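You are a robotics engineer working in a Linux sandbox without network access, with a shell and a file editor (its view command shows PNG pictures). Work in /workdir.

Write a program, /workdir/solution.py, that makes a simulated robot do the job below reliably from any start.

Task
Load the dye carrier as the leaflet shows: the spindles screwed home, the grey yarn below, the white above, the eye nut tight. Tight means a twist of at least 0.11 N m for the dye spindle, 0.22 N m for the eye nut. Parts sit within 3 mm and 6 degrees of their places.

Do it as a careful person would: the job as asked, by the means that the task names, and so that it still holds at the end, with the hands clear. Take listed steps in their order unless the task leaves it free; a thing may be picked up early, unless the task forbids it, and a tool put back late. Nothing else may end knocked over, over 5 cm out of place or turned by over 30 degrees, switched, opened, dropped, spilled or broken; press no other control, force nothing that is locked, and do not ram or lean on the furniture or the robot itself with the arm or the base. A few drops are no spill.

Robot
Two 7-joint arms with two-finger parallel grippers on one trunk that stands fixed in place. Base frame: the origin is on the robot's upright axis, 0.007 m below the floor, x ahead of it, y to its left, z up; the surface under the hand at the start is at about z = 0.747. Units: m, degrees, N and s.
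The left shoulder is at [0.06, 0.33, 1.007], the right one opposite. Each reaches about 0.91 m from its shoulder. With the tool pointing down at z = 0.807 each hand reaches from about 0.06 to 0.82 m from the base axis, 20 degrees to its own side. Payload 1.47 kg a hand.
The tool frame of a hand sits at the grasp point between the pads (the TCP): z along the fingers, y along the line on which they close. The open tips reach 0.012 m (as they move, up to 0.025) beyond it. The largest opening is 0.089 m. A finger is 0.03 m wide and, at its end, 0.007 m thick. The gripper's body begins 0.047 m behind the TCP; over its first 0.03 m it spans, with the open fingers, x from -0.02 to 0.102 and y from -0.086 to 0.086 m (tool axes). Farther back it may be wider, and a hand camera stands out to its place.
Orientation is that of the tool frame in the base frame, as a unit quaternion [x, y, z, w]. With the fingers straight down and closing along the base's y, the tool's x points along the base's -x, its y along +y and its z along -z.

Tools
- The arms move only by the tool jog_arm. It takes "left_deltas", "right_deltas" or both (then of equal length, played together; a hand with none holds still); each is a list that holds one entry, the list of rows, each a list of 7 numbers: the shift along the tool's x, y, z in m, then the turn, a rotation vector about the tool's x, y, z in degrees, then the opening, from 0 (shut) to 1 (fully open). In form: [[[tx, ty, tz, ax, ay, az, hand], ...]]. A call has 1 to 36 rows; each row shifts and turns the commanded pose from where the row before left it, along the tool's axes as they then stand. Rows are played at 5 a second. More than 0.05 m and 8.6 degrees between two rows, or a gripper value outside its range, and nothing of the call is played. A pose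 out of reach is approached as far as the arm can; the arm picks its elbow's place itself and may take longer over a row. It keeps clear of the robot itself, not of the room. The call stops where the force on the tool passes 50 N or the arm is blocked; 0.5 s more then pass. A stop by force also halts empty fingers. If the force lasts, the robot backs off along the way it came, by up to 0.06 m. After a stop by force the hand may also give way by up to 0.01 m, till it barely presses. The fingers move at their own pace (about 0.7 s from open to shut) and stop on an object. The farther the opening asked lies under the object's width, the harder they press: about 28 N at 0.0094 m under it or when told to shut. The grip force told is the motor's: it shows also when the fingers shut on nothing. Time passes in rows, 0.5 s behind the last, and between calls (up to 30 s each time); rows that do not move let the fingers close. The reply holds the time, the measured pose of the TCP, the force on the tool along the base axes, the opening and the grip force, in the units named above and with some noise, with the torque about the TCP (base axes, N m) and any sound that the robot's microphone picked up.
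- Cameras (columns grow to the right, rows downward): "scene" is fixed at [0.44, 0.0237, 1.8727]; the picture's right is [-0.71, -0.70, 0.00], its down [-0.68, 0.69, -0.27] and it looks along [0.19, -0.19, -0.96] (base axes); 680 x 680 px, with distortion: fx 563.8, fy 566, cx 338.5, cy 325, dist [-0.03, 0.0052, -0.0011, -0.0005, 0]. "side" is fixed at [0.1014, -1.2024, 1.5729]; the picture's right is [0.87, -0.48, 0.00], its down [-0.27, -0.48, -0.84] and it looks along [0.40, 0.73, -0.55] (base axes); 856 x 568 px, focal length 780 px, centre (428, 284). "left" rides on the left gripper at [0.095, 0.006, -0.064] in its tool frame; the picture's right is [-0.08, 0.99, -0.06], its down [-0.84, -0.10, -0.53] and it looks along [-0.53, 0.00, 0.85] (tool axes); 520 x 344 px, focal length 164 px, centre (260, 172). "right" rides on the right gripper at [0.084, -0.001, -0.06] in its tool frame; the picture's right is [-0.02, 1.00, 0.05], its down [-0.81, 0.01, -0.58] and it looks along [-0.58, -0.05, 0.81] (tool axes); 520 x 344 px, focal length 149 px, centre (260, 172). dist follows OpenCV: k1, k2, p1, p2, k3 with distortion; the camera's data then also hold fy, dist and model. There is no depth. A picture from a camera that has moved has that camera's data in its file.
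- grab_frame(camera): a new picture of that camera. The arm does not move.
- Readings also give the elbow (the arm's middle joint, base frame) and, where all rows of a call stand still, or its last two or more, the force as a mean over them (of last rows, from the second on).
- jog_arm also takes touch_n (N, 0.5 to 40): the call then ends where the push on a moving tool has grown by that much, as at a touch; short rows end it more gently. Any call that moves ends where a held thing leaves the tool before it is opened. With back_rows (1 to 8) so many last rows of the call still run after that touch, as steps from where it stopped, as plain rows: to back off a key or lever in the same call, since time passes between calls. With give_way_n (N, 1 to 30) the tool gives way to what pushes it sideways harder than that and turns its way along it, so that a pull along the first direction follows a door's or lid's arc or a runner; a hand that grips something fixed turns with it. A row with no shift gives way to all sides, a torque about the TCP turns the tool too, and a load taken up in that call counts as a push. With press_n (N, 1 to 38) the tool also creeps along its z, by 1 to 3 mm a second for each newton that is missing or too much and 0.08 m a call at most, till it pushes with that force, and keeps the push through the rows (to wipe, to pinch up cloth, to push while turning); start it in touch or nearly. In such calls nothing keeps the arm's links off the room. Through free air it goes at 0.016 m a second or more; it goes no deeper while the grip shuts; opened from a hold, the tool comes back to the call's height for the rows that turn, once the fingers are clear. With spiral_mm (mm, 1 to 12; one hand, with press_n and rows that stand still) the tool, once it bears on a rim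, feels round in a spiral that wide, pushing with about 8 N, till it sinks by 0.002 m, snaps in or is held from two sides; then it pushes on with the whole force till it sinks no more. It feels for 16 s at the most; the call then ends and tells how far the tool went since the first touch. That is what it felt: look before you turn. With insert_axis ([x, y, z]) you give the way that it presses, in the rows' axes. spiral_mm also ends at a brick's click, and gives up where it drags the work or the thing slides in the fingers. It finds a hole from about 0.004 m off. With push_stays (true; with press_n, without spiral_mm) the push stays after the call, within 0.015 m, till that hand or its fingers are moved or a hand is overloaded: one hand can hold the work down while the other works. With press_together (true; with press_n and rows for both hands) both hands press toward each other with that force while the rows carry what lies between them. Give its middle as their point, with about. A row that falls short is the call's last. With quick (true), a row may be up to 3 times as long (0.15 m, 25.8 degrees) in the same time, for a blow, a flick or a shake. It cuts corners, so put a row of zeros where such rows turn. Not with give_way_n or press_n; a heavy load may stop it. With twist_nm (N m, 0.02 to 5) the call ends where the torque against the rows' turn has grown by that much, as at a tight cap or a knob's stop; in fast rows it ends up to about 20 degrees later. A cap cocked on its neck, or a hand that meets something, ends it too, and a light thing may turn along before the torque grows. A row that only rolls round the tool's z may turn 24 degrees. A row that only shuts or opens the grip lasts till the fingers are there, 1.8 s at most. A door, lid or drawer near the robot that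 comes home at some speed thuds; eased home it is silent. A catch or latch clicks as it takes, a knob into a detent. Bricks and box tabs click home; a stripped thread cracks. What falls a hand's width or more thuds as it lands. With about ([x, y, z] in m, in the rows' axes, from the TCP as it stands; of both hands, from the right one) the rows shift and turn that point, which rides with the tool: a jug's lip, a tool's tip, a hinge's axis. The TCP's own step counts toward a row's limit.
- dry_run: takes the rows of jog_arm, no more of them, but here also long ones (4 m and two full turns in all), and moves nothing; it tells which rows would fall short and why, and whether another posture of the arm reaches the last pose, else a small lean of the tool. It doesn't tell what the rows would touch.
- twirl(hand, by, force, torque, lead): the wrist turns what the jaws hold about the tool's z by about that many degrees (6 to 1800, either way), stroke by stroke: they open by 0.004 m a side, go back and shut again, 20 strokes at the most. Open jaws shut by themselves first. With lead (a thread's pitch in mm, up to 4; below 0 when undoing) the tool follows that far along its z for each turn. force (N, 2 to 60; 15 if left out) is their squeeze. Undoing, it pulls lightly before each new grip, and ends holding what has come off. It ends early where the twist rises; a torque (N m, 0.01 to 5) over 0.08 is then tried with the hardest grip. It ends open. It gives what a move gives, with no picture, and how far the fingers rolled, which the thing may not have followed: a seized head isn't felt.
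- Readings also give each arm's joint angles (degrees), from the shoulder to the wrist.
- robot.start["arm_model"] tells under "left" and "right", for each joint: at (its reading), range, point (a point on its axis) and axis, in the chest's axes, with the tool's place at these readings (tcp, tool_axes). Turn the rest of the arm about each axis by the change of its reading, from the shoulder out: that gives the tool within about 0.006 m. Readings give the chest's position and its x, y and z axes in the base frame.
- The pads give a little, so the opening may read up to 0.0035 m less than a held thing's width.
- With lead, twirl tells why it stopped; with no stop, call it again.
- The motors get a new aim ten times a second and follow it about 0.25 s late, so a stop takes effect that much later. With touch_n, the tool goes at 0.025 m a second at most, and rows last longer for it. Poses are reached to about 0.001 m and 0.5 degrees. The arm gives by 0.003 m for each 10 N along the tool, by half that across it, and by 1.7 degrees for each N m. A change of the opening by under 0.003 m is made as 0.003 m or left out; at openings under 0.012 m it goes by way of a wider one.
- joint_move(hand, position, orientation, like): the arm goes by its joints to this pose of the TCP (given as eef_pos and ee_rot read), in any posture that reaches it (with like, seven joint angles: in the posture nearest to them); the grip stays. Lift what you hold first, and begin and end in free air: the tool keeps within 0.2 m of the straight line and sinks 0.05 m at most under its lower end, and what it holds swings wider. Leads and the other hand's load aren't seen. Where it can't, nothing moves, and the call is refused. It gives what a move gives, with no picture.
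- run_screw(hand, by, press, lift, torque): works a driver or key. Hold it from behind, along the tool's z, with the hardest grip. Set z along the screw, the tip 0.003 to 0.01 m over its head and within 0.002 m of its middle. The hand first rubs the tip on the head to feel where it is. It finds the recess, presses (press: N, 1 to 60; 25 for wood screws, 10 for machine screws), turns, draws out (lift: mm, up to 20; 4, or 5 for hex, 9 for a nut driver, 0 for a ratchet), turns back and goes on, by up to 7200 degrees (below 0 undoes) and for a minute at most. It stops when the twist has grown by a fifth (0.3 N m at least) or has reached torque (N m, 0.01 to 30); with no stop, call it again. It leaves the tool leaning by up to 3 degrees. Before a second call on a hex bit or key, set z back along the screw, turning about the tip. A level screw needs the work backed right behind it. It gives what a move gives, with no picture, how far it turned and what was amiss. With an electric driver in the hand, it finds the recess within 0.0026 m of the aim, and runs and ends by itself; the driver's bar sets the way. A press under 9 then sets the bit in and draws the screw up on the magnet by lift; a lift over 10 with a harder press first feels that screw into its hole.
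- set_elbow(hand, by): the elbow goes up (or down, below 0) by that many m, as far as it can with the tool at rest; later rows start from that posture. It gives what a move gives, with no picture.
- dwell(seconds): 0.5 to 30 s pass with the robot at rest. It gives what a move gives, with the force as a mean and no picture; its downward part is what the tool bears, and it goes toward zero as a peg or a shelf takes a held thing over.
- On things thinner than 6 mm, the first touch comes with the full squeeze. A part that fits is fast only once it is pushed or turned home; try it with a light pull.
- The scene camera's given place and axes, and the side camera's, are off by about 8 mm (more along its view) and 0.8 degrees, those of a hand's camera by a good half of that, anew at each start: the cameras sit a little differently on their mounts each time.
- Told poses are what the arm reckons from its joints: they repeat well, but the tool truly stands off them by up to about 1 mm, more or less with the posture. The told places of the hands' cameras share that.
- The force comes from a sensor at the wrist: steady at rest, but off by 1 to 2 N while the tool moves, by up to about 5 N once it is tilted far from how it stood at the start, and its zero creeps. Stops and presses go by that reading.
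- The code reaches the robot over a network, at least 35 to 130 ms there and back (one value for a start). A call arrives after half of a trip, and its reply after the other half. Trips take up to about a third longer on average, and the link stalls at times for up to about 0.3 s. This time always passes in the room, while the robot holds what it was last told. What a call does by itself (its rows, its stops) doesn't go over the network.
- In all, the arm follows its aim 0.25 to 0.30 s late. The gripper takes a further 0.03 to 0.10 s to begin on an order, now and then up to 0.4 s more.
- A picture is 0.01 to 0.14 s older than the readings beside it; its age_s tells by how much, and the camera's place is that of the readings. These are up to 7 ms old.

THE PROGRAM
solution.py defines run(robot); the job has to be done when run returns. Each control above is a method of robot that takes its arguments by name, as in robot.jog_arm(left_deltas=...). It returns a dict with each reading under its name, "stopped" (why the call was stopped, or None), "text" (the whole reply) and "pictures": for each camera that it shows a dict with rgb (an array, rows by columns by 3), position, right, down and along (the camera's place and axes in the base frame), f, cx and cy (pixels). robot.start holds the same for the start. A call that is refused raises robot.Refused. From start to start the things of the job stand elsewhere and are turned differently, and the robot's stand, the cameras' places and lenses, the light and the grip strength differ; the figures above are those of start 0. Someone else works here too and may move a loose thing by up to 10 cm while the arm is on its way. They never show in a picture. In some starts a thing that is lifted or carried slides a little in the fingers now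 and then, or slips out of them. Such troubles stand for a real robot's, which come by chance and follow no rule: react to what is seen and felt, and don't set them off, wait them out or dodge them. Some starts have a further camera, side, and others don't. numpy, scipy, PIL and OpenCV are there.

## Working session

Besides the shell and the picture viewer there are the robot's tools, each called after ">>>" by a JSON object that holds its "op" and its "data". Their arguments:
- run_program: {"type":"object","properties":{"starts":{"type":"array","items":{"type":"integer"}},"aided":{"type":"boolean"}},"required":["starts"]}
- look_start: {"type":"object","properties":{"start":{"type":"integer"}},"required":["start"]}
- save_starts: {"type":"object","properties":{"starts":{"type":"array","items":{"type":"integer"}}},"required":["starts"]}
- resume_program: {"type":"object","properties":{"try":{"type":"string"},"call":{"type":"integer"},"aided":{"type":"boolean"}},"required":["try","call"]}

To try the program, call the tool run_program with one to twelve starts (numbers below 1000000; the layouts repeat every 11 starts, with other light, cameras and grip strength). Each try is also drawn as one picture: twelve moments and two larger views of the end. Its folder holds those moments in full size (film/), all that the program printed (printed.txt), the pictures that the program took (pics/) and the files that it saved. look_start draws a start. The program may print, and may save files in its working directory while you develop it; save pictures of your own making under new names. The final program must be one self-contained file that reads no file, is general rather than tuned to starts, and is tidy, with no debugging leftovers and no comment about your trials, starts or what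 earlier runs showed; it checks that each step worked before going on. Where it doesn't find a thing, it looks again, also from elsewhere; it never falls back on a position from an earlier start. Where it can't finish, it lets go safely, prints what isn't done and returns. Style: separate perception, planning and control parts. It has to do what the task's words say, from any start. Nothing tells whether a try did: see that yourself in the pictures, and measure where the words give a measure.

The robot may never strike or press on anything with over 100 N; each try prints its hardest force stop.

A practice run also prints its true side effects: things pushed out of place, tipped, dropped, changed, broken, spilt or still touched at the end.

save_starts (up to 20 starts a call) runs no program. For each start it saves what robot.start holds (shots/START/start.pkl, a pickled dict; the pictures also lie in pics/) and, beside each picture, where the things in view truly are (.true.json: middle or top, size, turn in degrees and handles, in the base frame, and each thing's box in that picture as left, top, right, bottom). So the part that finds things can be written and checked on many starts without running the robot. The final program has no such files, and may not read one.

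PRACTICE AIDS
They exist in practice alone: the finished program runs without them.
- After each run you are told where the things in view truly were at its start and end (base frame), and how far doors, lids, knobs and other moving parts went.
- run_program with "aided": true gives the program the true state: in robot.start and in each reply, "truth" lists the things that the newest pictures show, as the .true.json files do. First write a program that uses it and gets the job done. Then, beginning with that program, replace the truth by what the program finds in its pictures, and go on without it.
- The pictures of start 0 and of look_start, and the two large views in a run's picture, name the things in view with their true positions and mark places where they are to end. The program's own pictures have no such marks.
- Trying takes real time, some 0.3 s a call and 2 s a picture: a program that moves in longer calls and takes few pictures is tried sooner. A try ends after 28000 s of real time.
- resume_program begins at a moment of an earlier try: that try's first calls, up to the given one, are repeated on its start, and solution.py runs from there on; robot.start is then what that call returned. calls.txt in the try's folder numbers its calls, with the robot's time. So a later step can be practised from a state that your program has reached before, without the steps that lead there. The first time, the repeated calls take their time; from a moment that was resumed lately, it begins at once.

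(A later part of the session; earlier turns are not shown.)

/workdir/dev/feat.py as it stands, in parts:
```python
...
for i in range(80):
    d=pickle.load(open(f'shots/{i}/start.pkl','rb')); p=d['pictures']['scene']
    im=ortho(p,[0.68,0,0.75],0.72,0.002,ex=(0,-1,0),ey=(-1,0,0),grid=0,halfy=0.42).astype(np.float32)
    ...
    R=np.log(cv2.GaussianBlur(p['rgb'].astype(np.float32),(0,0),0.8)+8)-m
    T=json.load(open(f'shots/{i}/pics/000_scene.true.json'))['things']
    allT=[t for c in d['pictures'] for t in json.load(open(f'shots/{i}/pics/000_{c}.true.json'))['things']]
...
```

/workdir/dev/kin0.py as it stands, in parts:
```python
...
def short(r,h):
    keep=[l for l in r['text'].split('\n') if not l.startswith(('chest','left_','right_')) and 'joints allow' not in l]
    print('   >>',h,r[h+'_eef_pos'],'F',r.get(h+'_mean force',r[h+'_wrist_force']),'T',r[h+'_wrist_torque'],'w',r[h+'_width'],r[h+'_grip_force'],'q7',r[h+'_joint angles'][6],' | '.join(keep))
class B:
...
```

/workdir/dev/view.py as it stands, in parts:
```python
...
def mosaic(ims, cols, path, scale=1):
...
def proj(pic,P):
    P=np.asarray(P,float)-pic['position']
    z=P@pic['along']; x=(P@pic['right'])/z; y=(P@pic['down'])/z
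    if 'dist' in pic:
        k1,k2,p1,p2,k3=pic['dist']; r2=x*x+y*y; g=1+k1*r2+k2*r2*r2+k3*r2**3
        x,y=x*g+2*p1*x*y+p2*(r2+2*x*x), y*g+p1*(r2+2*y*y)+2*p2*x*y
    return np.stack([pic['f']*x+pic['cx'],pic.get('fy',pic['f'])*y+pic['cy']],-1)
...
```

View /workdir/v/a.png

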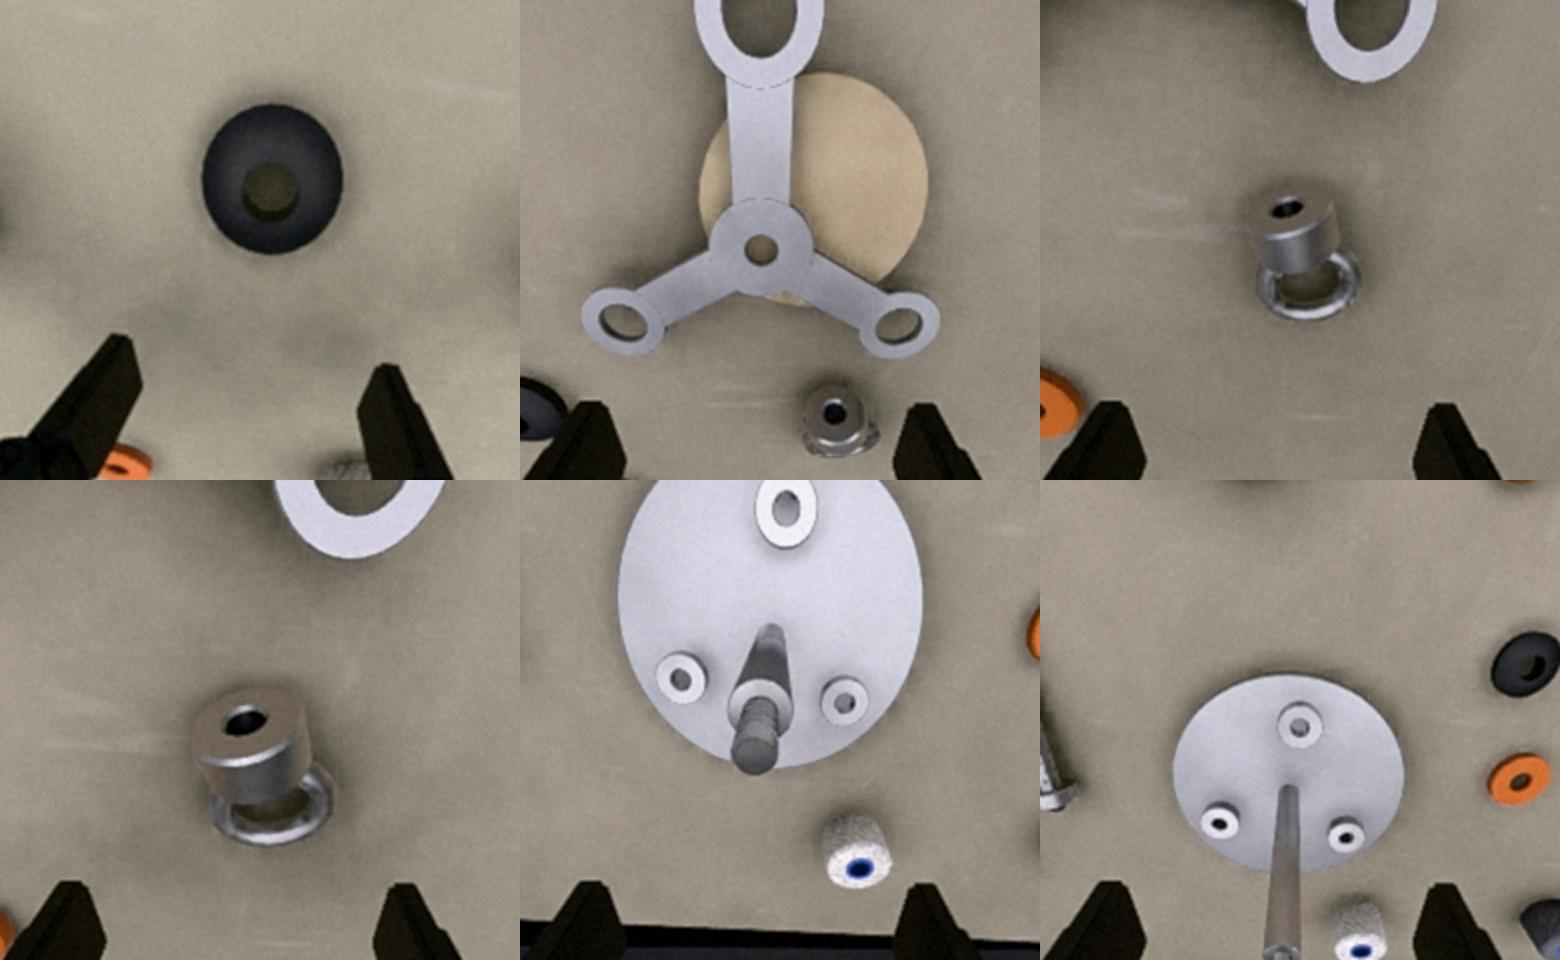

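```bash
cd /workdir && cat > src/00_head.py <<'E'
"""Loads the dye carrier as its leaflet shows.

Three spindles are screwed into the base.  Each takes a grey package, a spacer, a white package and a
sealing cone.  The star plate, the washer and the eye nut then go on the post.

The file has five parts: geometry, the shapes of things, perception, planning and control.
Units are metres, degrees, newtons and seconds; places are in the robot's base frame unless said otherwise.
"""
from dataclasses import dataclass, replace
from functools import cached_property
from itertools import product

import cv2
import numpy as np
from scipy.spatial import cKDTree
from scipy.spatial.transform import Rotation
E
cat > src/10_geometry.py <<'E'
# ======================================================================================================================
# Geometry
# ======================================================================================================================

X, Y, Z = np.eye(3)


def norm(v):
    return np.linalg.norm(v, axis=-1)


def unit(v):
    v = np.asarray(v, float)
    return v / np.maximum(norm(v), 1e-12)[..., None]


def level(v):
    """The horizontal part of a vector."""
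    return np.asarray(v) * (1, 1, 0)


def heading(degrees):
    """The horizontal unit vector (or vectors) at this bearing."""
    angle = np.radians(degrees)
    return np.stack([np.cos(angle), np.sin(angle), np.zeros_like(angle)], -1)


def bearing(v):
    return np.degrees(np.arctan2(v[1], v[0]))


def angle_between(a, b):
    return np.degrees(np.arccos(np.clip(unit(a) @ unit(b), -1, 1)))


def wrapped(degrees, period=360):
    return (degrees + period / 2) % period - period / 2


def rotation(vector):
    """The rotation matrix of a rotation vector in degrees."""
    return cv2.Rodrigues(np.radians(np.asarray(vector, float)))[0]


def rotation_vector(matrix):
    return np.degrees(cv2.Rodrigues(np.ascontiguousarray(matrix))[0].ravel())


def swing(a, b):
    """The shortest rotation that takes direction a to direction b."""
    return rotation(unit(np.cross(a, b)) * angle_between(a, b))


def axes(z, x):
    """The rotation whose z is given and whose x is as near as can be to the one given."""
    z = unit(z)
    x = unit(x - z * (x @ z))
    return np.column_stack([x, np.cross(z, x), z])


def ramp(value, low, high):
    """0 at low, 1 at high, and no further."""
    return np.clip((value - low) / (high - low), 0, 1)


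def spaced(low, high, step):
    """Evenly spaced values from low to high, at most step apart."""
    return np.linspace(low, high, int(np.ceil(abs(high - low) / step)) + 1)


class Pose:
    """A place p and an orientation R."""

    def __init__(self, p=(0, 0, 0), R=None):
        self.p = np.array(p, float)
        self.R = np.eye(3) if R is None else np.array(R, float)
        self.x, self.y, self.z = self.R.T

    def __matmul__(self, other):
        return Pose(self.apply(other.p), self.R @ other.R)

    def inverse(self):
        return Pose(-self.p @ self.R, self.R.T)

    def apply(self, points):
        return np.asarray(points) @ self.R.T + self.p

    def local(self, points):
        return (np.asarray(points) - self.p) @ self.R

    def shifted(self, shift):
        return Pose(self.p + shift, self.R)

    def at_height(self, z):
        return self.shifted((z - self.p[2]) * Z)

    def turned(self, R, about=None):
        about = self.p if about is None else about
        return Pose(about + R @ (self.p - about), R @ self.R)

    def toward(self, other, share):
        """The pose this share of the way to the other."""
        turn = rotation_vector(other.R @ self.R.T)
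        return Pose(self.p + share * (other.p - self.p), rotation(share * turn) @ self.R)

    def gap(self, other):
        """Distance and angle to the other pose."""
        return norm(other.p - self.p), norm(rotation_vector(other.R @ self.R.T))
E
cat > src/20_shapes.py <<'E'
# ======================================================================================================================
# The shapes of things
#
# A solid gives its outline as seen from an eye (points and tangents), points on its surface, and convex hulls
# (planes n.p + c <= 0) that tell what it hides.
# ======================================================================================================================

FACETS = 16
EDGE_STEP = 0.0025
SKIN_STEP = 0.005


def rim(radius, step):
    """Unit vectors round a circle of this radius."""
    count = int(np.clip(2 * np.pi * radius / step, 12, 120))
    return heading(np.arange(count) * 360 / count)


def segment(a, b):
    """Points and tangents along a straight edge."""
    count = max(1, int(norm(b - a) / EDGE_STEP))
    share = (np.arange(count)[:, None] + 0.5) / count
    return a + share * (b - a), np.tile(unit(b - a), (count, 1))


class Drum:
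    """An upright cylinder or cut-off cone.  `circles` are the radii of bores and marks on its faces."""

    def __init__(self, radius, bottom, top, top_radius=None, circles=(), at=(0, 0, 0)):
        self.ends = [(np.add(at, bottom * Z), radius), (np.add(at, top * Z), top_radius or radius)]
        self.circles = circles
        self.slope = (self.ends[1][1] - radius) / (top - bottom)
        normals = heading(np.arange(FACETS) * 360 / FACETS) - self.slope * Z
        offsets = -normals @ self.ends[0][0] - radius * np.cos(np.pi / FACETS)
        sides = np.column_stack([normals, offsets]) / np.hypot(1, self.slope)
        self.hulls = [np.vstack([sides, [0, 0, -1, bottom], [0, 0, 1, -top]])]

    @cached_property
    def rims(self):
        edges = []
        for centre, radius in self.ends:
            for r in (radius, *self.circles):
                out = rim(r, EDGE_STEP)
                edges.append((centre + r * out, np.cross(Z, out)))
        return edges

    def outline(self, eye):
        (low, r_low), (high, r_high) = self.ends
        sight = eye - low
        cosine = (r_low + self.slope * sight[2]) / max(norm(sight[:2]), 1e-9)
        if abs(cosine) >= 1:
            return self.rims
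        flanks = heading(bearing(sight) + np.degrees(np.arccos(cosine)) * np.array([-1, 1]))
        return self.rims + [segment(low + r_low * out, high + r_high * out) for out in flanks]

    def skin(self):
        (low, r_low), (high, r_high) = self.ends
        length = np.hypot(norm(high - low), r_high - r_low)
        hoops = [(low + t * (high - low), r_low + t * (r_high - r_low)) for t in spaced(0, 1, SKIN_STEP / length)]
        inner = min(self.circles, default=0.0) + 0.001
        hoops += [(centre, r) for centre, radius in self.ends for r in spaced(inner, radius, SKIN_STEP)[:-1]]
        return np.vstack([centre + r * rim(r, SKIN_STEP) for centre, r in hoops])


class Box:
    """A box between two corners, turned about z by `yaw`."""

    def __init__(self, low, high, yaw=0):
        self.low, self.high, self.R = np.array(low, float), np.array(high, float), rotation(yaw * Z)
        planes = np.column_stack([np.vstack([self.R.T, -self.R.T]), np.concatenate([-self.high, self.low])])
        self.hulls = [np.resize(planes, (FACETS + 2, 4))]

    @cached_property
    def edges(self):
        corners = np.array(list(product(*zip(self.low, self.high))))
        return [segment(self.R @ a, self.R @ b) for a in corners for b in corners
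                if np.sum(a != b) == 1 and np.all(a <= b)]

    def outline(self, eye):
        return self.edges

    def skin(self):
        grid = np.array(list(product(*(spaced(a, b, SKIN_STEP) for a, b in zip(self.low, self.high)))))
        return grid[np.any((grid == self.low) | (grid == self.high), axis=1)] @ self.R.T


class Loop:
    """A ring of round wire that stands in the x-z plane."""

    def __init__(self, radius, wire, height):
        self.out = rim(radius, EDGE_STEP)[:, [0, 2, 1]]
        self.core = height * Z + radius * self.out
        self.wire = wire
        self.hulls = []

    def outline(self, eye):
        along = np.cross(Y, self.out)
        across = unit(np.cross(along, eye - self.core))
        return [(self.core + side * self.wire * across, along) for side in (-1, 1)]

    def skin(self):
        return np.vstack([self.core[::2] + self.wire * way for way in (self.out[::2], -self.out[::2], Y, -Y)])


class Shape:
    """Solids joined into one body.  Where the solids of a `flat` one run into each other, no edge shows."""

    def __init__(self, *solids, flat=False):
        self.solids, self.flat = solids, flat
        self.hulls = np.array([hull for solid in solids for hull in solid.hulls])
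        self.skin = np.vstack([solid.skin() for solid in solids])
        self.height = self.skin[:, 2].max()
        self.radius = norm(self.skin[:, :2]).max()
        self.middle = self.height / 2 * Z

    def outline(self, eye):
        points, tangents = map(np.vstack, zip(*(edge for solid in self.solids for edge in solid.outline(eye))))
        if self.flat:
            shows = heights_over(self.hulls, level(points) + self.middle).max(2).min(1) > -0.0003
            return points[shows], tangents[shows]
        return points, tangents


def heights_over(hulls, points):
    """The signed distance of each point from each plane of each hull."""
    planes = hulls.reshape(-1, 4)
    return (points @ planes[:, :3].T + planes[:, 3]).reshape(len(points), *hulls.shape[:2])


def placed_hulls(hulls, pose, scale=1.0, grown=0.0):
    normals = hulls[..., :3] @ pose.R.T
    return np.concatenate([normals, (scale * hulls[..., 3] - normals @ pose.p - grown)[..., None]], -1)


def hidden(points, eye, hulls):
    """Which points have one of the hulls between them and the eye."""
    near = heights_over(hulls, points).astype(np.float32)
    slope = heights_over(hulls, eye[None]).astype(np.float32) - near
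    with np.errstate(divide="ignore", invalid="ignore"):
        crossing = -near / slope
    enter = np.where(slope < 0, crossing, 0).max(2, initial=0)
    leave = np.where(slope >= 0, crossing, 1).min(2, initial=1)
    return np.any(enter < leave, axis=1)


@dataclass(frozen=True, eq=False)
class Kind:
    """A kind of thing.  Its frame has z up as it is mounted, and the origin in the middle of its underside."""
    name: str
    count: int
    colour: str
    shape: Shape


# The kit's proportions.  Its true size is found at each start, as a scale common to all parts.
PLATE_RADIUS, PLATE_TOP = 0.095, 0.010
SEAT_CIRCLE, BOSS_RADIUS, BOSS_TOP = 0.062, 0.016, 0.026
POST_RADIUS, POST_SHOULDER, POST_TOP = 0.008, 0.150, 0.180
STUD_RADIUS, STUD_LENGTH = 0.005, 0.010
COLLAR_RADIUS, COLLAR_TOP = 0.0163, 0.022
ROD_RADIUS, SPINDLE_LENGTH = 0.008, 0.150
NUT_RADIUS, NUT_BODY, EYE_RADIUS, EYE_WIRE, EYE_HEIGHT = 0.015, 0.020, 0.015, 0.004, 0.034
STAR_ARM, STAR_THICKNESS, BLOCK_TOP = 0.009, 0.005, 0.0148
SEAT_BEARINGS = (0, 120, 240)
SEATS = SEAT_CIRCLE * heading(np.array(SEAT_BEARINGS))

PACKAGE = Shape(Drum(0.027, 0, 0.046, circles=(0.009, 0.012)))
BASE = Kind("carrier base", 1, "steel", Shape(
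    Drum(PLATE_RADIUS, 0, PLATE_TOP), Drum(POST_RADIUS, PLATE_TOP, POST_SHOULDER),
    Drum(STUD_RADIUS, POST_SHOULDER, POST_TOP),
    *(Drum(BOSS_RADIUS, PLATE_TOP, BOSS_TOP, circles=(0.0065,), at=seat) for seat in SEATS)))
SPINDLE = Kind("dye spindle", 3, "steel", Shape(
    Drum(STUD_RADIUS, 0, STUD_LENGTH), Drum(COLLAR_RADIUS, STUD_LENGTH, COLLAR_TOP),
    Drum(ROD_RADIUS, COLLAR_TOP, 0.145), Drum(ROD_RADIUS, 0.145, SPINDLE_LENGTH, 0.0055)))
GREY = Kind("grey package", 3, "grey", PACKAGE)
SPACER = Kind("package spacer", 3, "orange", Shape(Drum(0.024, 0, 0.009, circles=(0.009,))))
WHITE = Kind("white package", 3, "white", PACKAGE)
CONE = Kind("sealing cone", 3, "black", Shape(Drum(0.022, 0, 0.005), Drum(0.022, 0.005, 0.013, 0.014, (0.009,))))
STAR = Kind("star plate", 1, "steel", Shape(
    Drum(0.018, 0, STAR_THICKNESS, circles=(0.006,)),
    *(Drum(0.016, 0, STAR_THICKNESS, circles=(0.0095,), at=seat) for seat in SEATS),
    *(Box((0.012, -STAR_ARM, 0), (0.051, STAR_ARM, STAR_THICKNESS), yaw) for yaw in SEAT_BEARINGS), flat=True))
WASHER = Kind("thick washer", 1, "yellow", Shape(Drum(0.015, 0, 0.008, circles=(0.006,))))
NUT = Kind("eye nut", 1, "steel", Shape(
    Drum(NUT_RADIUS, 0, NUT_BODY, circles=(0.006,)), Loop(EYE_RADIUS, EYE_WIRE, EYE_HEIGHT)))
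RACK = Kind("rack", 1, "wood", Shape(Box((-0.092, -0.029, 0), (0.092, 0.029, 0.02))))
BLOCK = Kind("block", 1, "wood", Shape(Drum(0.0385, 0, BLOCK_TOP)))


@dataclass(eq=False)
class Thing:
    """One thing at its place.  `score`, from 0 to 1, tells how well it matched the last picture."""
    kind: Kind
    pose: Pose
    scale: float
    score: float = 0.0

    def point(self, local):
        return self.pose.apply(self.scale * np.asarray(local))

    def at(self, pose):
        return replace(self, pose=pose)

    def resting_on(self, z):
        return self.at(self.pose.shifted((z - self.skin[:, 2].min()) * Z))

    def hulls(self, grown=0.0):
        return placed_hulls(self.kind.shape.hulls, self.pose, self.scale, grown)

    @property
    def middle(self):
        return self.point(self.kind.shape.middle)

    @property
    def skin(self):
        return self.point(self.kind.shape.skin)

    @property
    def height(self):
        return self.scale * self.kind.shape.height

    @property
    def radius(self):
        return self.scale * self.kind.shape.radius

    @property
    def extent(self):
        """The radius of a ball round its middle that holds all of it."""
        return np.hypot(self.radius, self.height / 2)
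E
cat > src/30_vision.py <<'E'
# ======================================================================================================================
# Perception: pictures
# ======================================================================================================================

DIRECTIONS = 12
EDGE_CONTRAST = 0.04


class View:
    """One picture with its camera.

    `mount` corrects the camera's told pose, in the camera's own axes.  `blinds` are the hulls of what is known to
    be in the way.  Colours are judged against the table's, `table_tone`.
    """

    def __init__(self, picture, mount=Pose(), blinds=None, table_tone=None):
        u, _, vt = np.linalg.svd(np.column_stack([picture[key] for key in ("right", "down", "along")]))
        self.told = Pose(picture["position"], u @ vt)
        self.mount = mount
        self.focus = np.array([picture["f"], picture.get("fy", picture["f"])], float)
        self.centre = np.array([picture["cx"], picture["cy"]]) - 0.5
        self.distortion = np.array(picture.get("dist", np.zeros(5)), float)
        self.tone = np.log(cv2.GaussianBlur(np.asarray(picture["rgb"], np.float32), (0, 0), 0.7) + 8)
        self.size = np.array(self.tone.shape[1::-1])
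        self.blinds = np.zeros((0, FACETS + 2, 4)) if blinds is None else blinds
        self.table_tone = table_tone

    @property
    def pose(self):
        return self.told @ self.mount

    def bend(self, xy):
        k1, k2, p1, p2, k3 = self.distortion
        x, y = xy[..., 0], xy[..., 1]
        r2 = x * x + y * y
        gain = 1 + r2 * (k1 + r2 * (k2 + r2 * k3))
        return np.stack([x * gain + 2 * p1 * x * y + p2 * (r2 + 2 * x * x),
                         y * gain + 2 * p2 * x * y + p1 * (r2 + 2 * y * y)], -1)

    def project(self, points, mount=None):
        seen = (self.told @ (mount or self.mount)).local(points)
        return self.bend(seen[..., :2] / np.maximum(seen[..., 2:], 1e-3)) * self.focus + self.centre

    def on_plane(self, pixels, z):
        """Where the rays of these pixels meet the level plane at height z."""
        target = xy = (np.asarray(pixels, float) - self.centre) / self.focus
        for _ in range(4):
            xy = xy + target - self.bend(xy)
        pose = self.pose
        rays = np.concatenate([xy, np.ones_like(xy[..., :1])], -1) @ pose.R.T
        return pose.p + rays * (z - pose.p[2]) / np.minimum(rays[..., 2:], -1e-3)

    def frames(self, pixels, border=3):
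        return np.all((pixels >= border) & (pixels < self.size - 1 - border), axis=-1)

    def shows(self, points):
        """Which points are in the picture and behind no blind."""
        return self.frames(self.project(points)) & ~hidden(points, self.pose.p, self.blinds)

    def pixels_per_metre(self, point):
        return self.focus[0] / max(self.pose.local(point)[2], 0.02)

    def tone_at(self, points):
        """The median colour at these points."""
        columns, rows = np.rint(self.project(points[self.shows(points)])).astype(int).T
        return np.median(self.tone[rows, columns], axis=0)

    @cached_property
    def colours(self):
        """For each colour of the kit, how well each pixel matches it, from 0 to 1."""
        r, g, b = np.moveaxis(self.tone - self.table_tone, 2, 0)
        light, red, blue = (r + g + b) / 3, r - g, b - (r + g) / 2
        neutral, core = ramp(blue, 0.04, 0.11), ramp(blue, 0.5, 0.7)
        return {
            "table": ramp(np.hypot(red, blue), 0.12, 0.08) * ramp(light, -0.9, -0.7),
            "core": core,
            "orange": ramp(red, 0.24, 0.34) * ramp(blue, -0.2, -0.35),
            "yellow": ramp(red, 0.36, 0.28) * ramp(blue, -0.22, -0.38),
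            "black": ramp(light, -0.55, -0.85) * (1 - core),
            "white": np.maximum(neutral * ramp(light, -0.25, 0.05), core),
            "grey": np.maximum(neutral * ramp(light, 0.1, -0.1), core),
            "steel": neutral * (1 - core),
            "wood": ramp(red - blue, 0.03, 0.09) * ramp(blue, -0.45, -0.35) * ramp(light, -0.3, -0.1),
        }

    @cached_property
    def relief(self):
        """Lightness and two colour differences, in which edges are sought."""
        r, g, b = np.moveaxis(np.log(np.exp(self.tone) + 60) * 1.4, 2, 0)
        return np.dstack([(r + g + b) / 3, r - g, 1.5 * (b - (r + g) / 2)])

    @cached_property
    def edges(self):
        """For each direction, how clearly an edge faces that way at or beside each pixel."""
        gx, gy = (cv2.Sobel(self.relief, -1, *order, scale=1 / 8) for order in ((1, 0), (0, 1)))
        xx, xy, yy = (cv2.GaussianBlur((a * b).sum(2), (0, 0), 0.7) for a, b in ((gx, gx), (gx, gy), (gy, gy)))
        strength = np.sqrt(np.hypot(xx - yy, 2 * xy))
        strength = strength ** 2 / (strength ** 2 + (EDGE_CONTRAST / 2) ** 2)
        facing = np.arctan2(2 * xy, xx - yy) / 2
        maps = [strength * ramp(np.abs(np.cos(facing - np.pi * k / DIRECTIONS)), 0.85, 0.97) for k in range(DIRECTIONS)]
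        return np.array([(m + cv2.dilate(m, np.ones((3, 3), np.uint8))) / 2 for m in maps])

    def outline(self, thing, covers=None):
        """The visible outline of a thing: points in its own frame, their pixels, and the normals in the picture."""
        eye = self.pose.p
        local, tangents = thing.kind.shape.outline(thing.pose.local(eye) / thing.scale)
        points = thing.point(local)
        pixels = self.project(points)
        along = self.project(points + 0.0005 * tangents @ thing.pose.R.T) - pixels
        hulls = [thing.hulls(-0.0003), self.blinds] + ([] if covers is None else [covers])
        keep = self.frames(pixels) & ~hidden(points, eye, np.concatenate(hulls))
        return local[keep], pixels[keep], unit(along[keep])[:, ::-1] * (1, -1)

    def silhouette(self, thing, grown=0):
        """The mask of the pixels that a thing covers, grown by so many pixels."""
        mask = np.zeros(self.tone.shape[:2], np.uint8)
        for solid in thing.kind.shape.solids:
            pixels = np.clip(self.project(thing.point(solid.skin())), -2000, 2000)
            cv2.fillConvexPoly(mask, cv2.convexHull(np.rint(pixels).astype(np.int32)), 1)
        return cv2.dilate(mask, disc(grown)) > 0

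    def nearest_edges(self, pixels, normals, reach):
        """How far along each normal the likeliest edge lies, and how clear it is."""
        steps = np.arange(-reach - 1, reach + 1.01, 0.5)
        line = pixels[:, None] + steps[:, None] * normals[:, None]
        aside = normals[:, None, ::-1] * (1, -1)
        profile = np.mean([cv2.remap(self.relief, (line + k * aside).astype(np.float32), None, cv2.INTER_CUBIC,
                                     borderMode=cv2.BORDER_REPLICATE) for k in (-0.8, 0, 0.8)], axis=0)
        slope = norm(profile[:, 2:] - profile[:, :-2])
        before, here, after, steps = slope[:, :-2], slope[:, 1:-1], slope[:, 2:], steps[2:-2]
        merit = np.sqrt(here) * ((here >= before) & (here > after)) * np.exp(-0.7 * (steps / reach) ** 2)
        best = np.arange(len(pixels)), merit.argmax(1)
        before, here, after = before[best], here[best], after[best]
        between = np.clip((before - after) / np.minimum(before - 2 * here + after, -1e-9), -1, 1) / 4
        return steps[best[1]] + between, ramp(here, EDGE_CONTRAST / 4, EDGE_CONTRAST) * (merit[best] > 0)


def disc(radius):
    return cv2.getStructuringElement(cv2.MORPH_ELLIPSE, (2 * int(radius) + 1,) * 2)


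def window_means(maps, layers, pixels, low, high):
    """The mean of the maps at these pixels, for each shift of the pixels from low to high."""
    first = np.rint(pixels).astype(int) + low
    corner, span = first.min(0), high - low + 1
    columns, rows = (np.arange(a, b) for a, b in zip(corner, first.max(0) + span))
    patch = maps[:, np.clip(rows, 0, maps.shape[1] - 1)[:, None], np.clip(columns, 0, maps.shape[2] - 1)]
    total = np.zeros(span[::-1], np.float32)
    for layer, (column, row) in zip(layers, first - corner):
        total += patch[layer, row:row + span[1], column:column + span[0]]
    return total / len(first)


def match(view, thing, paint, low, high, covers=None):
    """Slides a thing's picture by low to high pixels; gives the thing where its edges and `paint` fit best."""
    _, pixels, normals = view.outline(thing, covers)
    skin = thing.skin
    skin = (thing.middle + 0.9 * (skin - thing.middle))[::len(skin) // 100 + 1]
    skin = skin[view.shows(skin)]
    if len(pixels) < 15 or len(skin) < 15:
        return replace(thing, score=0.0)
    some = slice(None, None, len(pixels) // 200 + 1)
    layers = np.rint(np.arctan2(normals[some, 1], normals[some, 0]) * DIRECTIONS / np.pi).astype(int) % DIRECTIONS
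    edge = window_means(view.edges, layers, pixels[some], low, high)
    colour = window_means(paint[None], np.zeros(len(skin), int), view.project(skin), low, high)
    score = edge * np.sqrt(colour)
    row, column = np.unravel_index(score.argmax(), score.shape)
    middle = view.on_plane(view.project(thing.middle) + low + (column, row), thing.middle[2])
    return replace(thing, pose=thing.pose.shifted(middle - thing.middle), score=float(score[row, column]))


def match_near(view, thing, distance, covers=None):
    """Seeks a thing within this distance of where it is thought to be."""
    reach = np.full(2, int(min(distance * view.pixels_per_metre(thing.middle), 70)) + 1)
    return match(view, thing, view.colours[thing.kind.colour], -reach, reach, covers)


@dataclass(frozen=True)
class Slack:
    """How far a fit may expect to be off: along and about three axes, in scale, and in the camera's mount."""
    shift: tuple = (0.01, 0.01, 0)
    turn: tuple = (0, 0, 0)
    scale: float = 0.0
    mount_shift: float = 0.0
    mount_turn: float = 0.0

    @property
    def spread(self):
        return np.array([*self.shift, *self.turn, self.scale, *[self.mount_shift] * 3, *[self.mount_turn] * 3])


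def fit(views, thing, slack, reaches=(3, 2, 1.5), frame=None, covers=None):
    """Moves a thing till its outline lies on the edges in the views.

    The slack is along the axes of `frame`.  Where it frees the camera's mount, the views get the mount found.
    The thing's score becomes the share of its visible outline that lies on an edge.
    """
    spread, frame = slack.spread, np.eye(3) if frame is None else frame
    free = np.flatnonzero(spread)

    def state(x):
        full = np.zeros(len(spread))
        full[free] = x * spread[free]
        pose = thing.pose.turned(rotation(frame @ full[3:6]), thing.middle).shifted(frame @ full[:3])
        return replace(thing, pose=pose, scale=thing.scale * (1 + full[6])), Pose(full[7:10], rotation(full[10:]))

    def misses(x):
        moved, change = state(x)
        return np.concatenate([((view.project(moved.point(local), mount @ change) - edge) * normals).sum(1)
                               for view, mount, local, edge, normals in pairs])

    x, mounts = np.zeros(len(free)), [view.mount for view in views]
    for reach in reaches:
        pairs, clarity = [], []
        for view, mount in zip(views, mounts):
            local, pixels, normals = view.outline(state(x)[0], covers)
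            if len(local):
                offsets, clear = view.nearest_edges(pixels, normals, reach)
                pairs.append((view, mount, local, pixels + offsets[:, None] * normals, normals))
                clarity.append(clear)
        if sum(map(len, clarity)) < 12:
            return replace(thing, score=0.0)
        clarity, miss = np.concatenate(clarity), misses(x)
        slopes = np.column_stack([(misses(x + 0.01 * way) - miss) / 0.01 for way in np.eye(len(x))])
        step = np.zeros(len(x))
        for _ in range(6):
            weighted = slopes.T * clarity / (1 + ((miss + slopes @ step) / (0.35 * reach)) ** 2)
            step = np.linalg.solve(weighted @ slopes + np.eye(len(x)), -weighted @ miss - x)
        x = x + step
        for view, mount in zip(views, mounts):
            view.mount = mount @ state(x)[1]
    return replace(state(x)[0], score=float(np.mean(clarity * (np.abs(misses(x)) < 1))))
E
cat > build.sh <<'E'
#!/bin/bash
# usage: build.sh [extra dev files...]  -> dev/lib.py (clean) and solution.py (clean + extras)
cd /workdir
python3 - "$@" <<'P'
import glob,sys
s='\n\n\n'.join(open(f).read().strip('\n') for f in sorted(glob.glob('src/*.py')))+'\n'
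open('dev/lib.py','w').write(s)
open('solution.py','w').write(s+''.join('\n\n'+open(f).read() for f in sys.argv[1:]))
P
E
chmod +x build.sh; ./build.sh
cat > dev/dbg.py <<'E'
import sys; sys.path.insert(0,'/workdir/dev')
from lib import *
import pickle, json, time, glob
from view import mosaic
np.set_printoptions(precision=4,suppress=True,linewidth=170)
def rgb_of(view): return np.clip(np.exp(view.tone)-8,0,255).astype(np.uint8)
def draw(view,things,k=3,crop=None,size=130,rgb=None,covers=None,gamma=1):
    im=rgb_of(view) if rgb is None else rgb
    if gamma!=1: im=(255*(im/255.)**gamma).astype(np.uint8)
    im=cv2.resize(im,None,fx=k,fy=k,interpolation=cv2.INTER_CUBIC)
    cols=[(255,0,0),(0,255,0),(0,255,255),(255,0,255),(255,255,0)]
    for i,t in enumerate(things):
        for p in view.outline(t,covers)[1]:
            x,y=np.rint((p+.5)*k-.5).astype(int); im[y:y+2,x:x+2]=cols[i%5]
    if crop is not None:
        c=(view.project(crop)+.5)*k
        im=cv2.getRectSubPix(im,(int(size*k),int(size*k)),(float(round(c[0]))+.5,float(round(c[1]))+.5))
    return im
def desc(t): return f"{t.kind.name[:14]} p={t.pose.p} yaw={bearing(t.pose.x):.1f} z={np.round(t.pose.z,3)} s={t.scale:.4f} sc={t.score:.2f}"
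E
cat > /tmp/m.py <<'E'
exec(open('dev/dbg.py').read())
L=pickle.load(open('runs/012_start4/log.pkl','rb')); M=pickle.load(open('runs/003_start4/log.pkl','rb'))
out=[]
for name,es in (('L',[L[i] for i in (5,6,7)]),('R',[L[i] for i in (25,26,27)]),('R2',[M[i] for i in (18,19,20)]),('R3',[L[i] for i in (25,26,27)]+[M[i] for i in (18,19,20)])):
    vs=[View(e['pic']) for e in es]
    b=Thing(BASE,Pose((.511,-.063,.7487),rotation(-7*Z)),.947)
    t=time.time()
    b=fit(vs,b,Slack((.01,.01,.0003),(0,0,5),.02,.005,.5),(8,6,4,3,2,1.5,1.5))
    print(name,desc(b),vs[0].mount.p,rotation_vector(vs[0].mount.R),time.time()-t)
    if name in('L','R3'): pickle.dump((vs[0].mount.p,vs[0].mount.R),open(f'/tmp/mount{name[0]}.pkl','wb'))
    if name=='R3': out+=[draw(v,[b],3,b.middle-.03*Z,170,e['pic']['rgb']) for v,e in zip(vs,es)]
mosaic(out,3,'v/a.png')
E
python3 /tmp/m.py
```

```text
L carrier base p=[ 0.5107 -0.0637  0.7487] yaw=-7.6 z=[0. 0. 1.] s=0.9414 sc=0.89 [-0.0022  0.0016  0.0047] [ 0.2165 -0.3848 -0.2432] 0.08168148994445801
R carrier base p=[ 0.5108 -0.0636  0.7487] yaw=-7.8 z=[0. 0. 1.] s=0.9516 sc=0.88 [ 0.0035 -0.0017  0.0077] [0.0728 0.1261 0.0977] 0.08240008354187012
R2 carrier base p=[ 0.5133 -0.0611  0.7487] yaw=-7.8 z=[0. 0. 1.] s=0.9398 sc=0.83 [ 0.0007 -0.005   0.0095] [ 0.1178  0.3072 -0.3882] 0.07998108863830566
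R3 carrier base p=[ 0.5106 -0.0636  0.7487] yaw=-7.4 z=[0. 0. 1.] s=0.9408 sc=0.85 [ 0.0029 -0.0025  0.0108] [ 0.1162  0.3488 -0.3576] 0.15424466133117676
```

View /workdir/v/a.png

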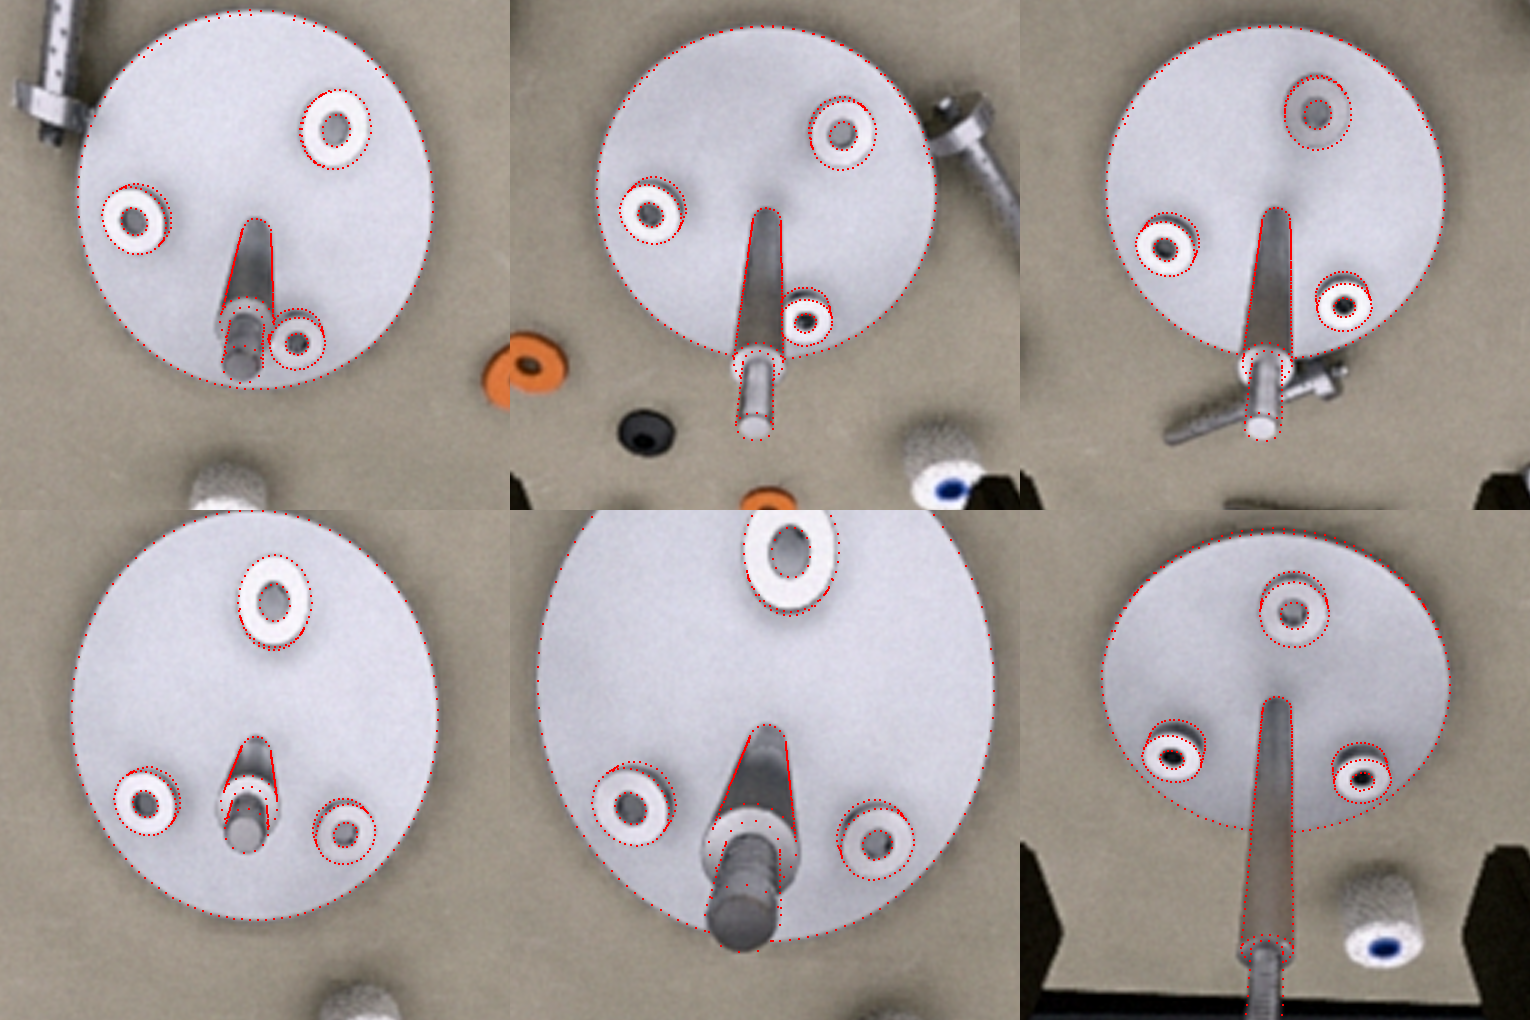

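```bash
cd /workdir && python3 - <<'E'
import re
s=open('src/20_shapes.py').read()
a=s.index("    @cached_property\n    def rims"); b=s.index("    def skin(self):\n        (low, r_low)")
s=s[:a]+'''    def outline(self, eye):
        (low, r_low), (high, r_high) = self.ends
        sight = eye - low
        horizon = r_low + self.slope * sight[2]
        edges = []
        for (centre, radius), faces_eye in zip(self.ends, (eye[2] < low[2], eye[2] > high[2])):
            for r in (radius, *self.circles) if faces_eye else (radius,):
                out = rim(r, EDGE_STEP)
                out = out[faces_eye | (out @ sight > horizon)]
                edges.append((centre + r * out, out[:, [1, 0, 2]] * (-1, 1, 0)))
        if abs(horizon) < norm(sight[:2]):
            aside = np.degrees(np.arccos(horizon / norm(sight[:2])))
            flanks = heading(bearing(sight) + np.array([-aside, aside]))
            edges += [segment(low + r_low * out, high + r_high * out) for out in flanks]
        return edges

'''+s[b:]
s=s.replace('''    """A kind of thing.  Its frame has z up as it is mounted, and the origin in the middle of its underside."""
    name: str
    count: int
    colour: str
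    shape: Shape
''','''    """A kind of thing.  Its frame has z up as it is mounted, and the origin in the middle of its underside.

    `rests` lists the ways in which it may lie: the tilt of its z, and the bearings that look different.
    """
    name: str
    count: int
    colour: str
    shape: Shape
    rests: tuple = ((0, (0,)),)

    def attitudes(self):
        return [rotation(yaw * Z) @ rotation(tilt * X) for tilt, yaws in self.rests for yaw in yaws]
''')
a=s.index("PACKAGE = Shape"); b=s.index("@dataclass(eq=False)\nclass Thing")
s=s[:a]+'''PACKAGE = Shape(Drum(0.027, 0, 0.046, circles=(0.009, 0.012)))
PACKAGE_RESTS = ((0, (0,)), (90, range(0, 180, 12)))
BASE = Kind("carrier base", 1, "steel",
            Shape(Drum(PLATE_RADIUS, 0, PLATE_TOP), Drum(POST_RADIUS, PLATE_TOP, POST_SHOULDER),
                  Drum(STUD_RADIUS, POST_SHOULDER, POST_TOP),
                  *(Drum(BOSS_RADIUS, PLATE_TOP, BOSS_TOP, circles=(0.0065,), at=seat) for seat in SEATS)),
            ((0, range(0, 120, 4)),))
SPINDLE = Kind("dye spindle", 3, "steel",
               Shape(Drum(STUD_RADIUS, 0, STUD_LENGTH), Drum(COLLAR_RADIUS, STUD_LENGTH, COLLAR_TOP),
                     Drum(ROD_RADIUS, COLLAR_TOP, 0.145), Drum(ROD_RADIUS, 0.145, SPINDLE_LENGTH, 0.0055)),
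               ((94, range(0, 360, 3)),))
GREY = Kind("grey package", 3, "grey", PACKAGE, PACKAGE_RESTS)
SPACER = Kind("package spacer", 3, "orange", Shape(Drum(0.024, 0, 0.009, circles=(0.009,))))
WHITE = Kind("white package", 3, "white", PACKAGE, PACKAGE_RESTS)
CONE = Kind("sealing cone", 3, "black", Shape(Drum(0.022, 0, 0.005), Drum(0.022, 0.005, 0.013, 0.014, (0.009,))))
STAR = Kind("star plate", 1, "steel",
            Shape(Drum(0.018, 0, STAR_THICKNESS, circles=(0.006,)),
                  *(Drum(0.016, 0, STAR_THICKNESS, circles=(0.0095,), at=seat) for seat in SEATS),
                  *(Box((0.012, -STAR_ARM, 0), (0.051, STAR_ARM, STAR_THICKNESS), yaw) for yaw in SEAT_BEARINGS),
                  flat=True),
            ((0, range(0, 120, 3)),))
WASHER = Kind("thick washer", 1, "yellow", Shape(Drum(0.015, 0, 0.008, circles=(0.006,))))
NUT = Kind("eye nut", 1, "steel",
           Shape(Drum(NUT_RADIUS, 0, NUT_BODY, circles=(0.006,)), Loop(EYE_RADIUS, EYE_WIRE, EYE_HEIGHT)),
           ((105, range(0, 360, 12)), (0, range(0, 180, 15))))
RACK = Kind("rack", 1, "wood", Shape(Box((-0.092, -0.029, 0), (0.092, 0.029, 0.02))), ((0, range(0, 180, 3)),))
BLOCK = Kind("block", 1, "wood", Shape(Drum(0.0385, 0, BLOCK_TOP)))


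'''+s[b:]
open('src/20_shapes.py','w').write(s)
E
cat > src/40_survey.py <<'E'
# ======================================================================================================================
# Perception: what lies on the table
# ======================================================================================================================

TABLE_GUESS = 0.742
TABLE_MIDDLE = np.array(list(product(spaced(0.4, 0.85, 0.02), spaced(-0.5, 0.5, 0.02), [TABLE_GUESS])))
SEARCH_ORDER = (SPACER, WASHER, WHITE, GREY, CONE, STAR, SPINDLE, NUT, RACK, BLOCK)
LEAST_MATCH = 0.3
LEAFLET_HEIGHT = 0.3


def blobs(mask, least_area):
    """The masks of the connected patches of at least this area, largest first."""
    _, labels, stats, _ = cv2.connectedComponentsWithStats(mask.astype(np.uint8))
    areas = stats[1:, cv2.CC_STAT_AREA]
    return [labels == 1 + k for k in np.argsort(-areas) if areas[k] >= least_area]


def hull_of(mask):
    return cv2.convexHull(cv2.findNonZero(mask.astype(np.uint8)))[:, 0]


def filled(polygon, like):
    return cv2.fillConvexPoly(np.zeros(like.shape, np.uint8), polygon, 1)


def is_upright(thing):
    return abs(thing.pose.z[2]) > 0.7


def core_share(view, thing):
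    """How much of the middle of a package's upper face has the blue of its core."""
    out = rim(0.01, 0.003)
    face = thing.middle + thing.height / 2 * Z
    columns, rows = np.clip(np.rint(view.project(face + 0.007 * out)).astype(int), 0, view.size - 1).T
    return float(view.colours["core"][rows, columns].mean())


class Survey:
    """Finds the things in one picture, the plainest first.  Pixels that one thing explains aren't used again."""

    def __init__(self, view, table, zone):
        self.view, self.table, self.zone = view, table, zone > 0

    def strike_out(self, thing):
        self.zone &= ~self.view.silhouette(thing, 1)

    def best_in(self, blob, kind, scale):
        """The thing of this kind that fits best with its middle within the blob's box."""
        view = self.view
        left, top, width, height = cv2.boundingRect(blob.astype(np.uint8))
        reach = np.array([width, height]) // 2 + 3
        paint = view.colours[kind.colour] * self.zone
        found = []
        for attitude in kind.attitudes():
            thing = Thing(kind, Pose(R=attitude), scale).resting_on(self.table + (BLOCK_TOP if kind is STAR else 0))
            middle = view.on_plane((left + width / 2, top + height / 2), thing.middle[2])
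            thing = match(view, thing.at(thing.pose.shifted(middle - thing.middle)), paint, -reach, reach)
            if kind.shape is PACKAGE:
                thing.score *= ramp(core_share(view, thing), 0, 0.3) if is_upright(thing) else 0.55
            found.append(thing)
        return max(found, key=lambda thing: thing.score)

    def find(self, kind, scale, count):
        """Up to so many things of a kind."""
        view, found, known = self.view, [], {}
        sample = Thing(kind, Pose(view.on_plane(view.centre, self.table)), scale)
        least_area = 0.15 * view.silhouette(sample).sum()
        while len(found) < count:
            mask = (view.colours[kind.colour] > 0.5) & self.zone
            patches = blobs(cv2.morphologyEx(mask.astype(np.uint8), cv2.MORPH_CLOSE, disc(2)), least_area)[:14]
            keys = [np.flatnonzero(patch).tobytes() for patch in patches]
            known = {key: known.get(key) or self.best_in(patch, kind, scale) for key, patch in zip(keys, patches)}
            best = max(known.values(), key=lambda thing: thing.score, default=None)
            if best is None or best.score < LEAST_MATCH:
                break
            found.append(replace(best))
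            self.strike_out(best)
            best.score = 0.0
        return found

    def find_base(self):
        """The base, whose size gives the scale of the kit."""
        paint = self.view.colours["steel"] * self.zone
        radius = PLATE_RADIUS * self.view.pixels_per_metre(TABLE_MIDDLE.mean(0))
        inner, outer = (disc(share * radius).astype(np.float32) for share in (1.0, 1.35))
        inside, within = (cv2.filter2D(paint, -1, kernel) for kernel in (inner, outer))
        roundness = inside / inner.sum() - (within - inside) / (outer.sum() - inner.sum())
        blob = blobs(roundness >= roundness.max() - 0.1, 1)[0]
        base = max((self.best_in(blob, BASE, scale) for scale in (0.93, 1.0, 1.07)), key=lambda thing: thing.score)
        if base.score < LEAST_MATCH:
            return None
        base = fit([self.view], base, Slack(turn=(0, 0, 5), scale=0.05))
        self.strike_out(base)
        return base

    def find_leaflet(self):
        """Points of a wall round the place that the leaflet covers in the picture."""
        metre = self.view.pixels_per_metre(TABLE_MIDDLE.mean(0))
        sheet = ((self.view.colours["steel"] > 0.3) & self.zone).astype(np.uint8)
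        sheet = cv2.morphologyEx(sheet, cv2.MORPH_CLOSE, disc(0.004 * metre))
        sheets = blobs(cv2.morphologyEx(sheet, cv2.MORPH_OPEN, disc(0.035 * metre)), 0.006 * metre ** 2)
        if not sheets:
            return np.zeros((0, 3))
        near = cv2.dilate(filled(hull_of(np.any(sheets, axis=0)), sheet), disc(0.03 * metre))
        corners = hull_of(blobs(cv2.morphologyEx(sheet, cv2.MORPH_OPEN, disc(0.012 * metre)) & near, 1)[0])
        self.zone &= cv2.dilate(filled(corners, sheet), disc(2)) == 0
        foot = self.view.on_plane(corners, self.table)
        line = np.vstack([segment(a, b)[0] for a, b in zip(foot, np.roll(foot, 1, axis=0))])[::4]
        return np.vstack([line + height * Z for height in spaced(0, LEAFLET_HEIGHT, 0.015)])


def table_outline(view):
    """The corners of the table's top in a picture from above."""
    top = cv2.morphologyEx((view.colours["table"] > 0.5).astype(np.uint8), cv2.MORPH_OPEN, disc(3))
    return hull_of(blobs(top, 1)[0])
E
./build.sh
cat > dev/t_survey.py <<'E'
exec(open('/workdir/dev/dbg.py').read())
NAMES={'carrier base':BASE,'grey trial package':GREY,'white trial package':WHITE,'package spacer':SPACER,'sealing cone':CONE,'star plate':STAR,'thick washer':WASHER,'dye spindle':SPINDLE}
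def armmask(d,v):
    m=np.zeros(v.tone.shape[:2],np.uint8)
    for h in('left','right'):
        P=np.array(d['arm_model'][h]['point'])+d['chest position']; t=np.array(d[h+'_eef_pos'])
        segs=[(P[0]-.25*Z,P[0],.08),(P[0],P[2],.085),(P[2],P[3],.085),(P[3],P[4],.085),(P[4],P[6],.062),(P[6]+.1*Z,t+.06*Z,.052),(t+.065*Y+.06*Z,t-.065*Y+.06*Z,.03),(t+.05*Y,t-.05*Y,.025),(t+.12*Z,t+[-.095,0,.085],.034)]
        for a,b,r in segs:
            for k in np.linspace(0,1,20):
                p=a+k*(b-a); cv2.circle(m,tuple(int(x) for x in v.project(p)),int(r*v.pixels_per_metre(p)),1,-1)
    return m>0
out=[]
for i in map(int,sys.argv[1:]):
    d=pickle.load(open(f'shots/{i}/start.pkl','rb')); v=View(d['pictures']['scene']); t0=time.time()
    v.table_tone=v.tone_at(TABLE_MIDDLE); am=armmask(d,v)
    poly=table_outline(v)
    S=Survey(v,TABLE_GUESS,filled(poly,am)&~am)
    b=S.find_base()
    if b is None: print(i,'NO BASE'); continue
    wall=S.find_leaflet(); th=[b]; line=''
    for k in SEARCH_ORDER:
        f=S.find(k,b.scale,k.count); th+=f; line+=' '+k.name.split()[-1][:3]+':'+','.join(f'{t.score*100:.0f}' for t in f)
    T=json.load(open(f'shots/{i}/pics/000_scene.true.json'))['things']; off=level(T[0]['centre']-b.middle); bad=[]
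    for t in T:
        c=[x for x in th if x.kind is NAMES[t['name']]]
        e=min([norm(level(x.middle+off-t['centre'])) for x in c],default=9)
        u=np.rint(v.project(t['centre']-off)).astype(int)
        if e>.02 and not am[u[1]-12:u[1]+12,u[0]-12:u[0]+12].any(): bad.append((t['name'],round(e,3)))
    print(i,f"s{b.scale*.19/T[0]['size'][0]:.3f} y{wrapped(bearing(b.pose.x)-T[0]['yaw']-90,120):.0f}",line,f'{time.time()-t0:.0f}s',bad or '')
    im=draw(v,th,1,rgb=d['pictures']['scene']['rgb'].copy()); im[am]//=3
    for t in th: cv2.putText(im,t.kind.name.replace('package ','').split()[-1 if t.kind.shape is not PACKAGE else 0][:4],tuple(int(x) for x in v.project(t.middle)+(10,-10)),0,.5,(0,0,160),1)
    for p in v.project(wall[wall[:,2]<TABLE_GUESS+.001]): cv2.circle(im,(int(p[0]),int(p[1])),1,(255,0,0))
    cv2.polylines(im,[poly],True,(0,255,0)); out.append(im)
mosaic(out[:6],3,'v/a.png',.8)
E
python3 dev/t_survey.py 0 1 2 3 5 6
```

```text
0 s1.026 y-1  spa:99,99,99 was:99 pac:91,86,84 pac:97,33 con:96,94,86 pla:91 spi:70,64,63 nut:67 rac:64 blo:35 4s 
1 s1.001 y-0  spa:99,99,73 was:99 pac:98,95,54 pac:97,50 con:98,92,68 pla:94 spi:68,66,63 nut:68 rac:86 blo: 4s [('grey trial package', np.float64(0.152))]
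2 s0.945 y1  spa:100,99,96 was:99 pac:87,87,87 pac:93,93 con:97,95,94 pla:86 spi:61,61,60 nut:60 rac:91 blo:44 4s 
3 s0.970 y-0  spa:100,99,60 was:99 pac:95,89,51 pac:97,97 con:98,97,97 pla:92 spi:68,66,63 nut:35 rac:87 blo:44 3s 
5 s0.922 y-2  spa:100,99,99 was:98 pac:62,44 pac:97,97,96 con:96,95,95 pla:75 spi:54,51,42 nut:56 rac:88 blo: 6s 
6 s0.910 y2  spa:99,99,99 was:95 pac:98,96,89 pac:97,88,85 con:96,85,35 pla:78 spi:61,60,56 nut:48 rac:87 blo: 3s [('dye spindle', np.float64(0.021))]
```

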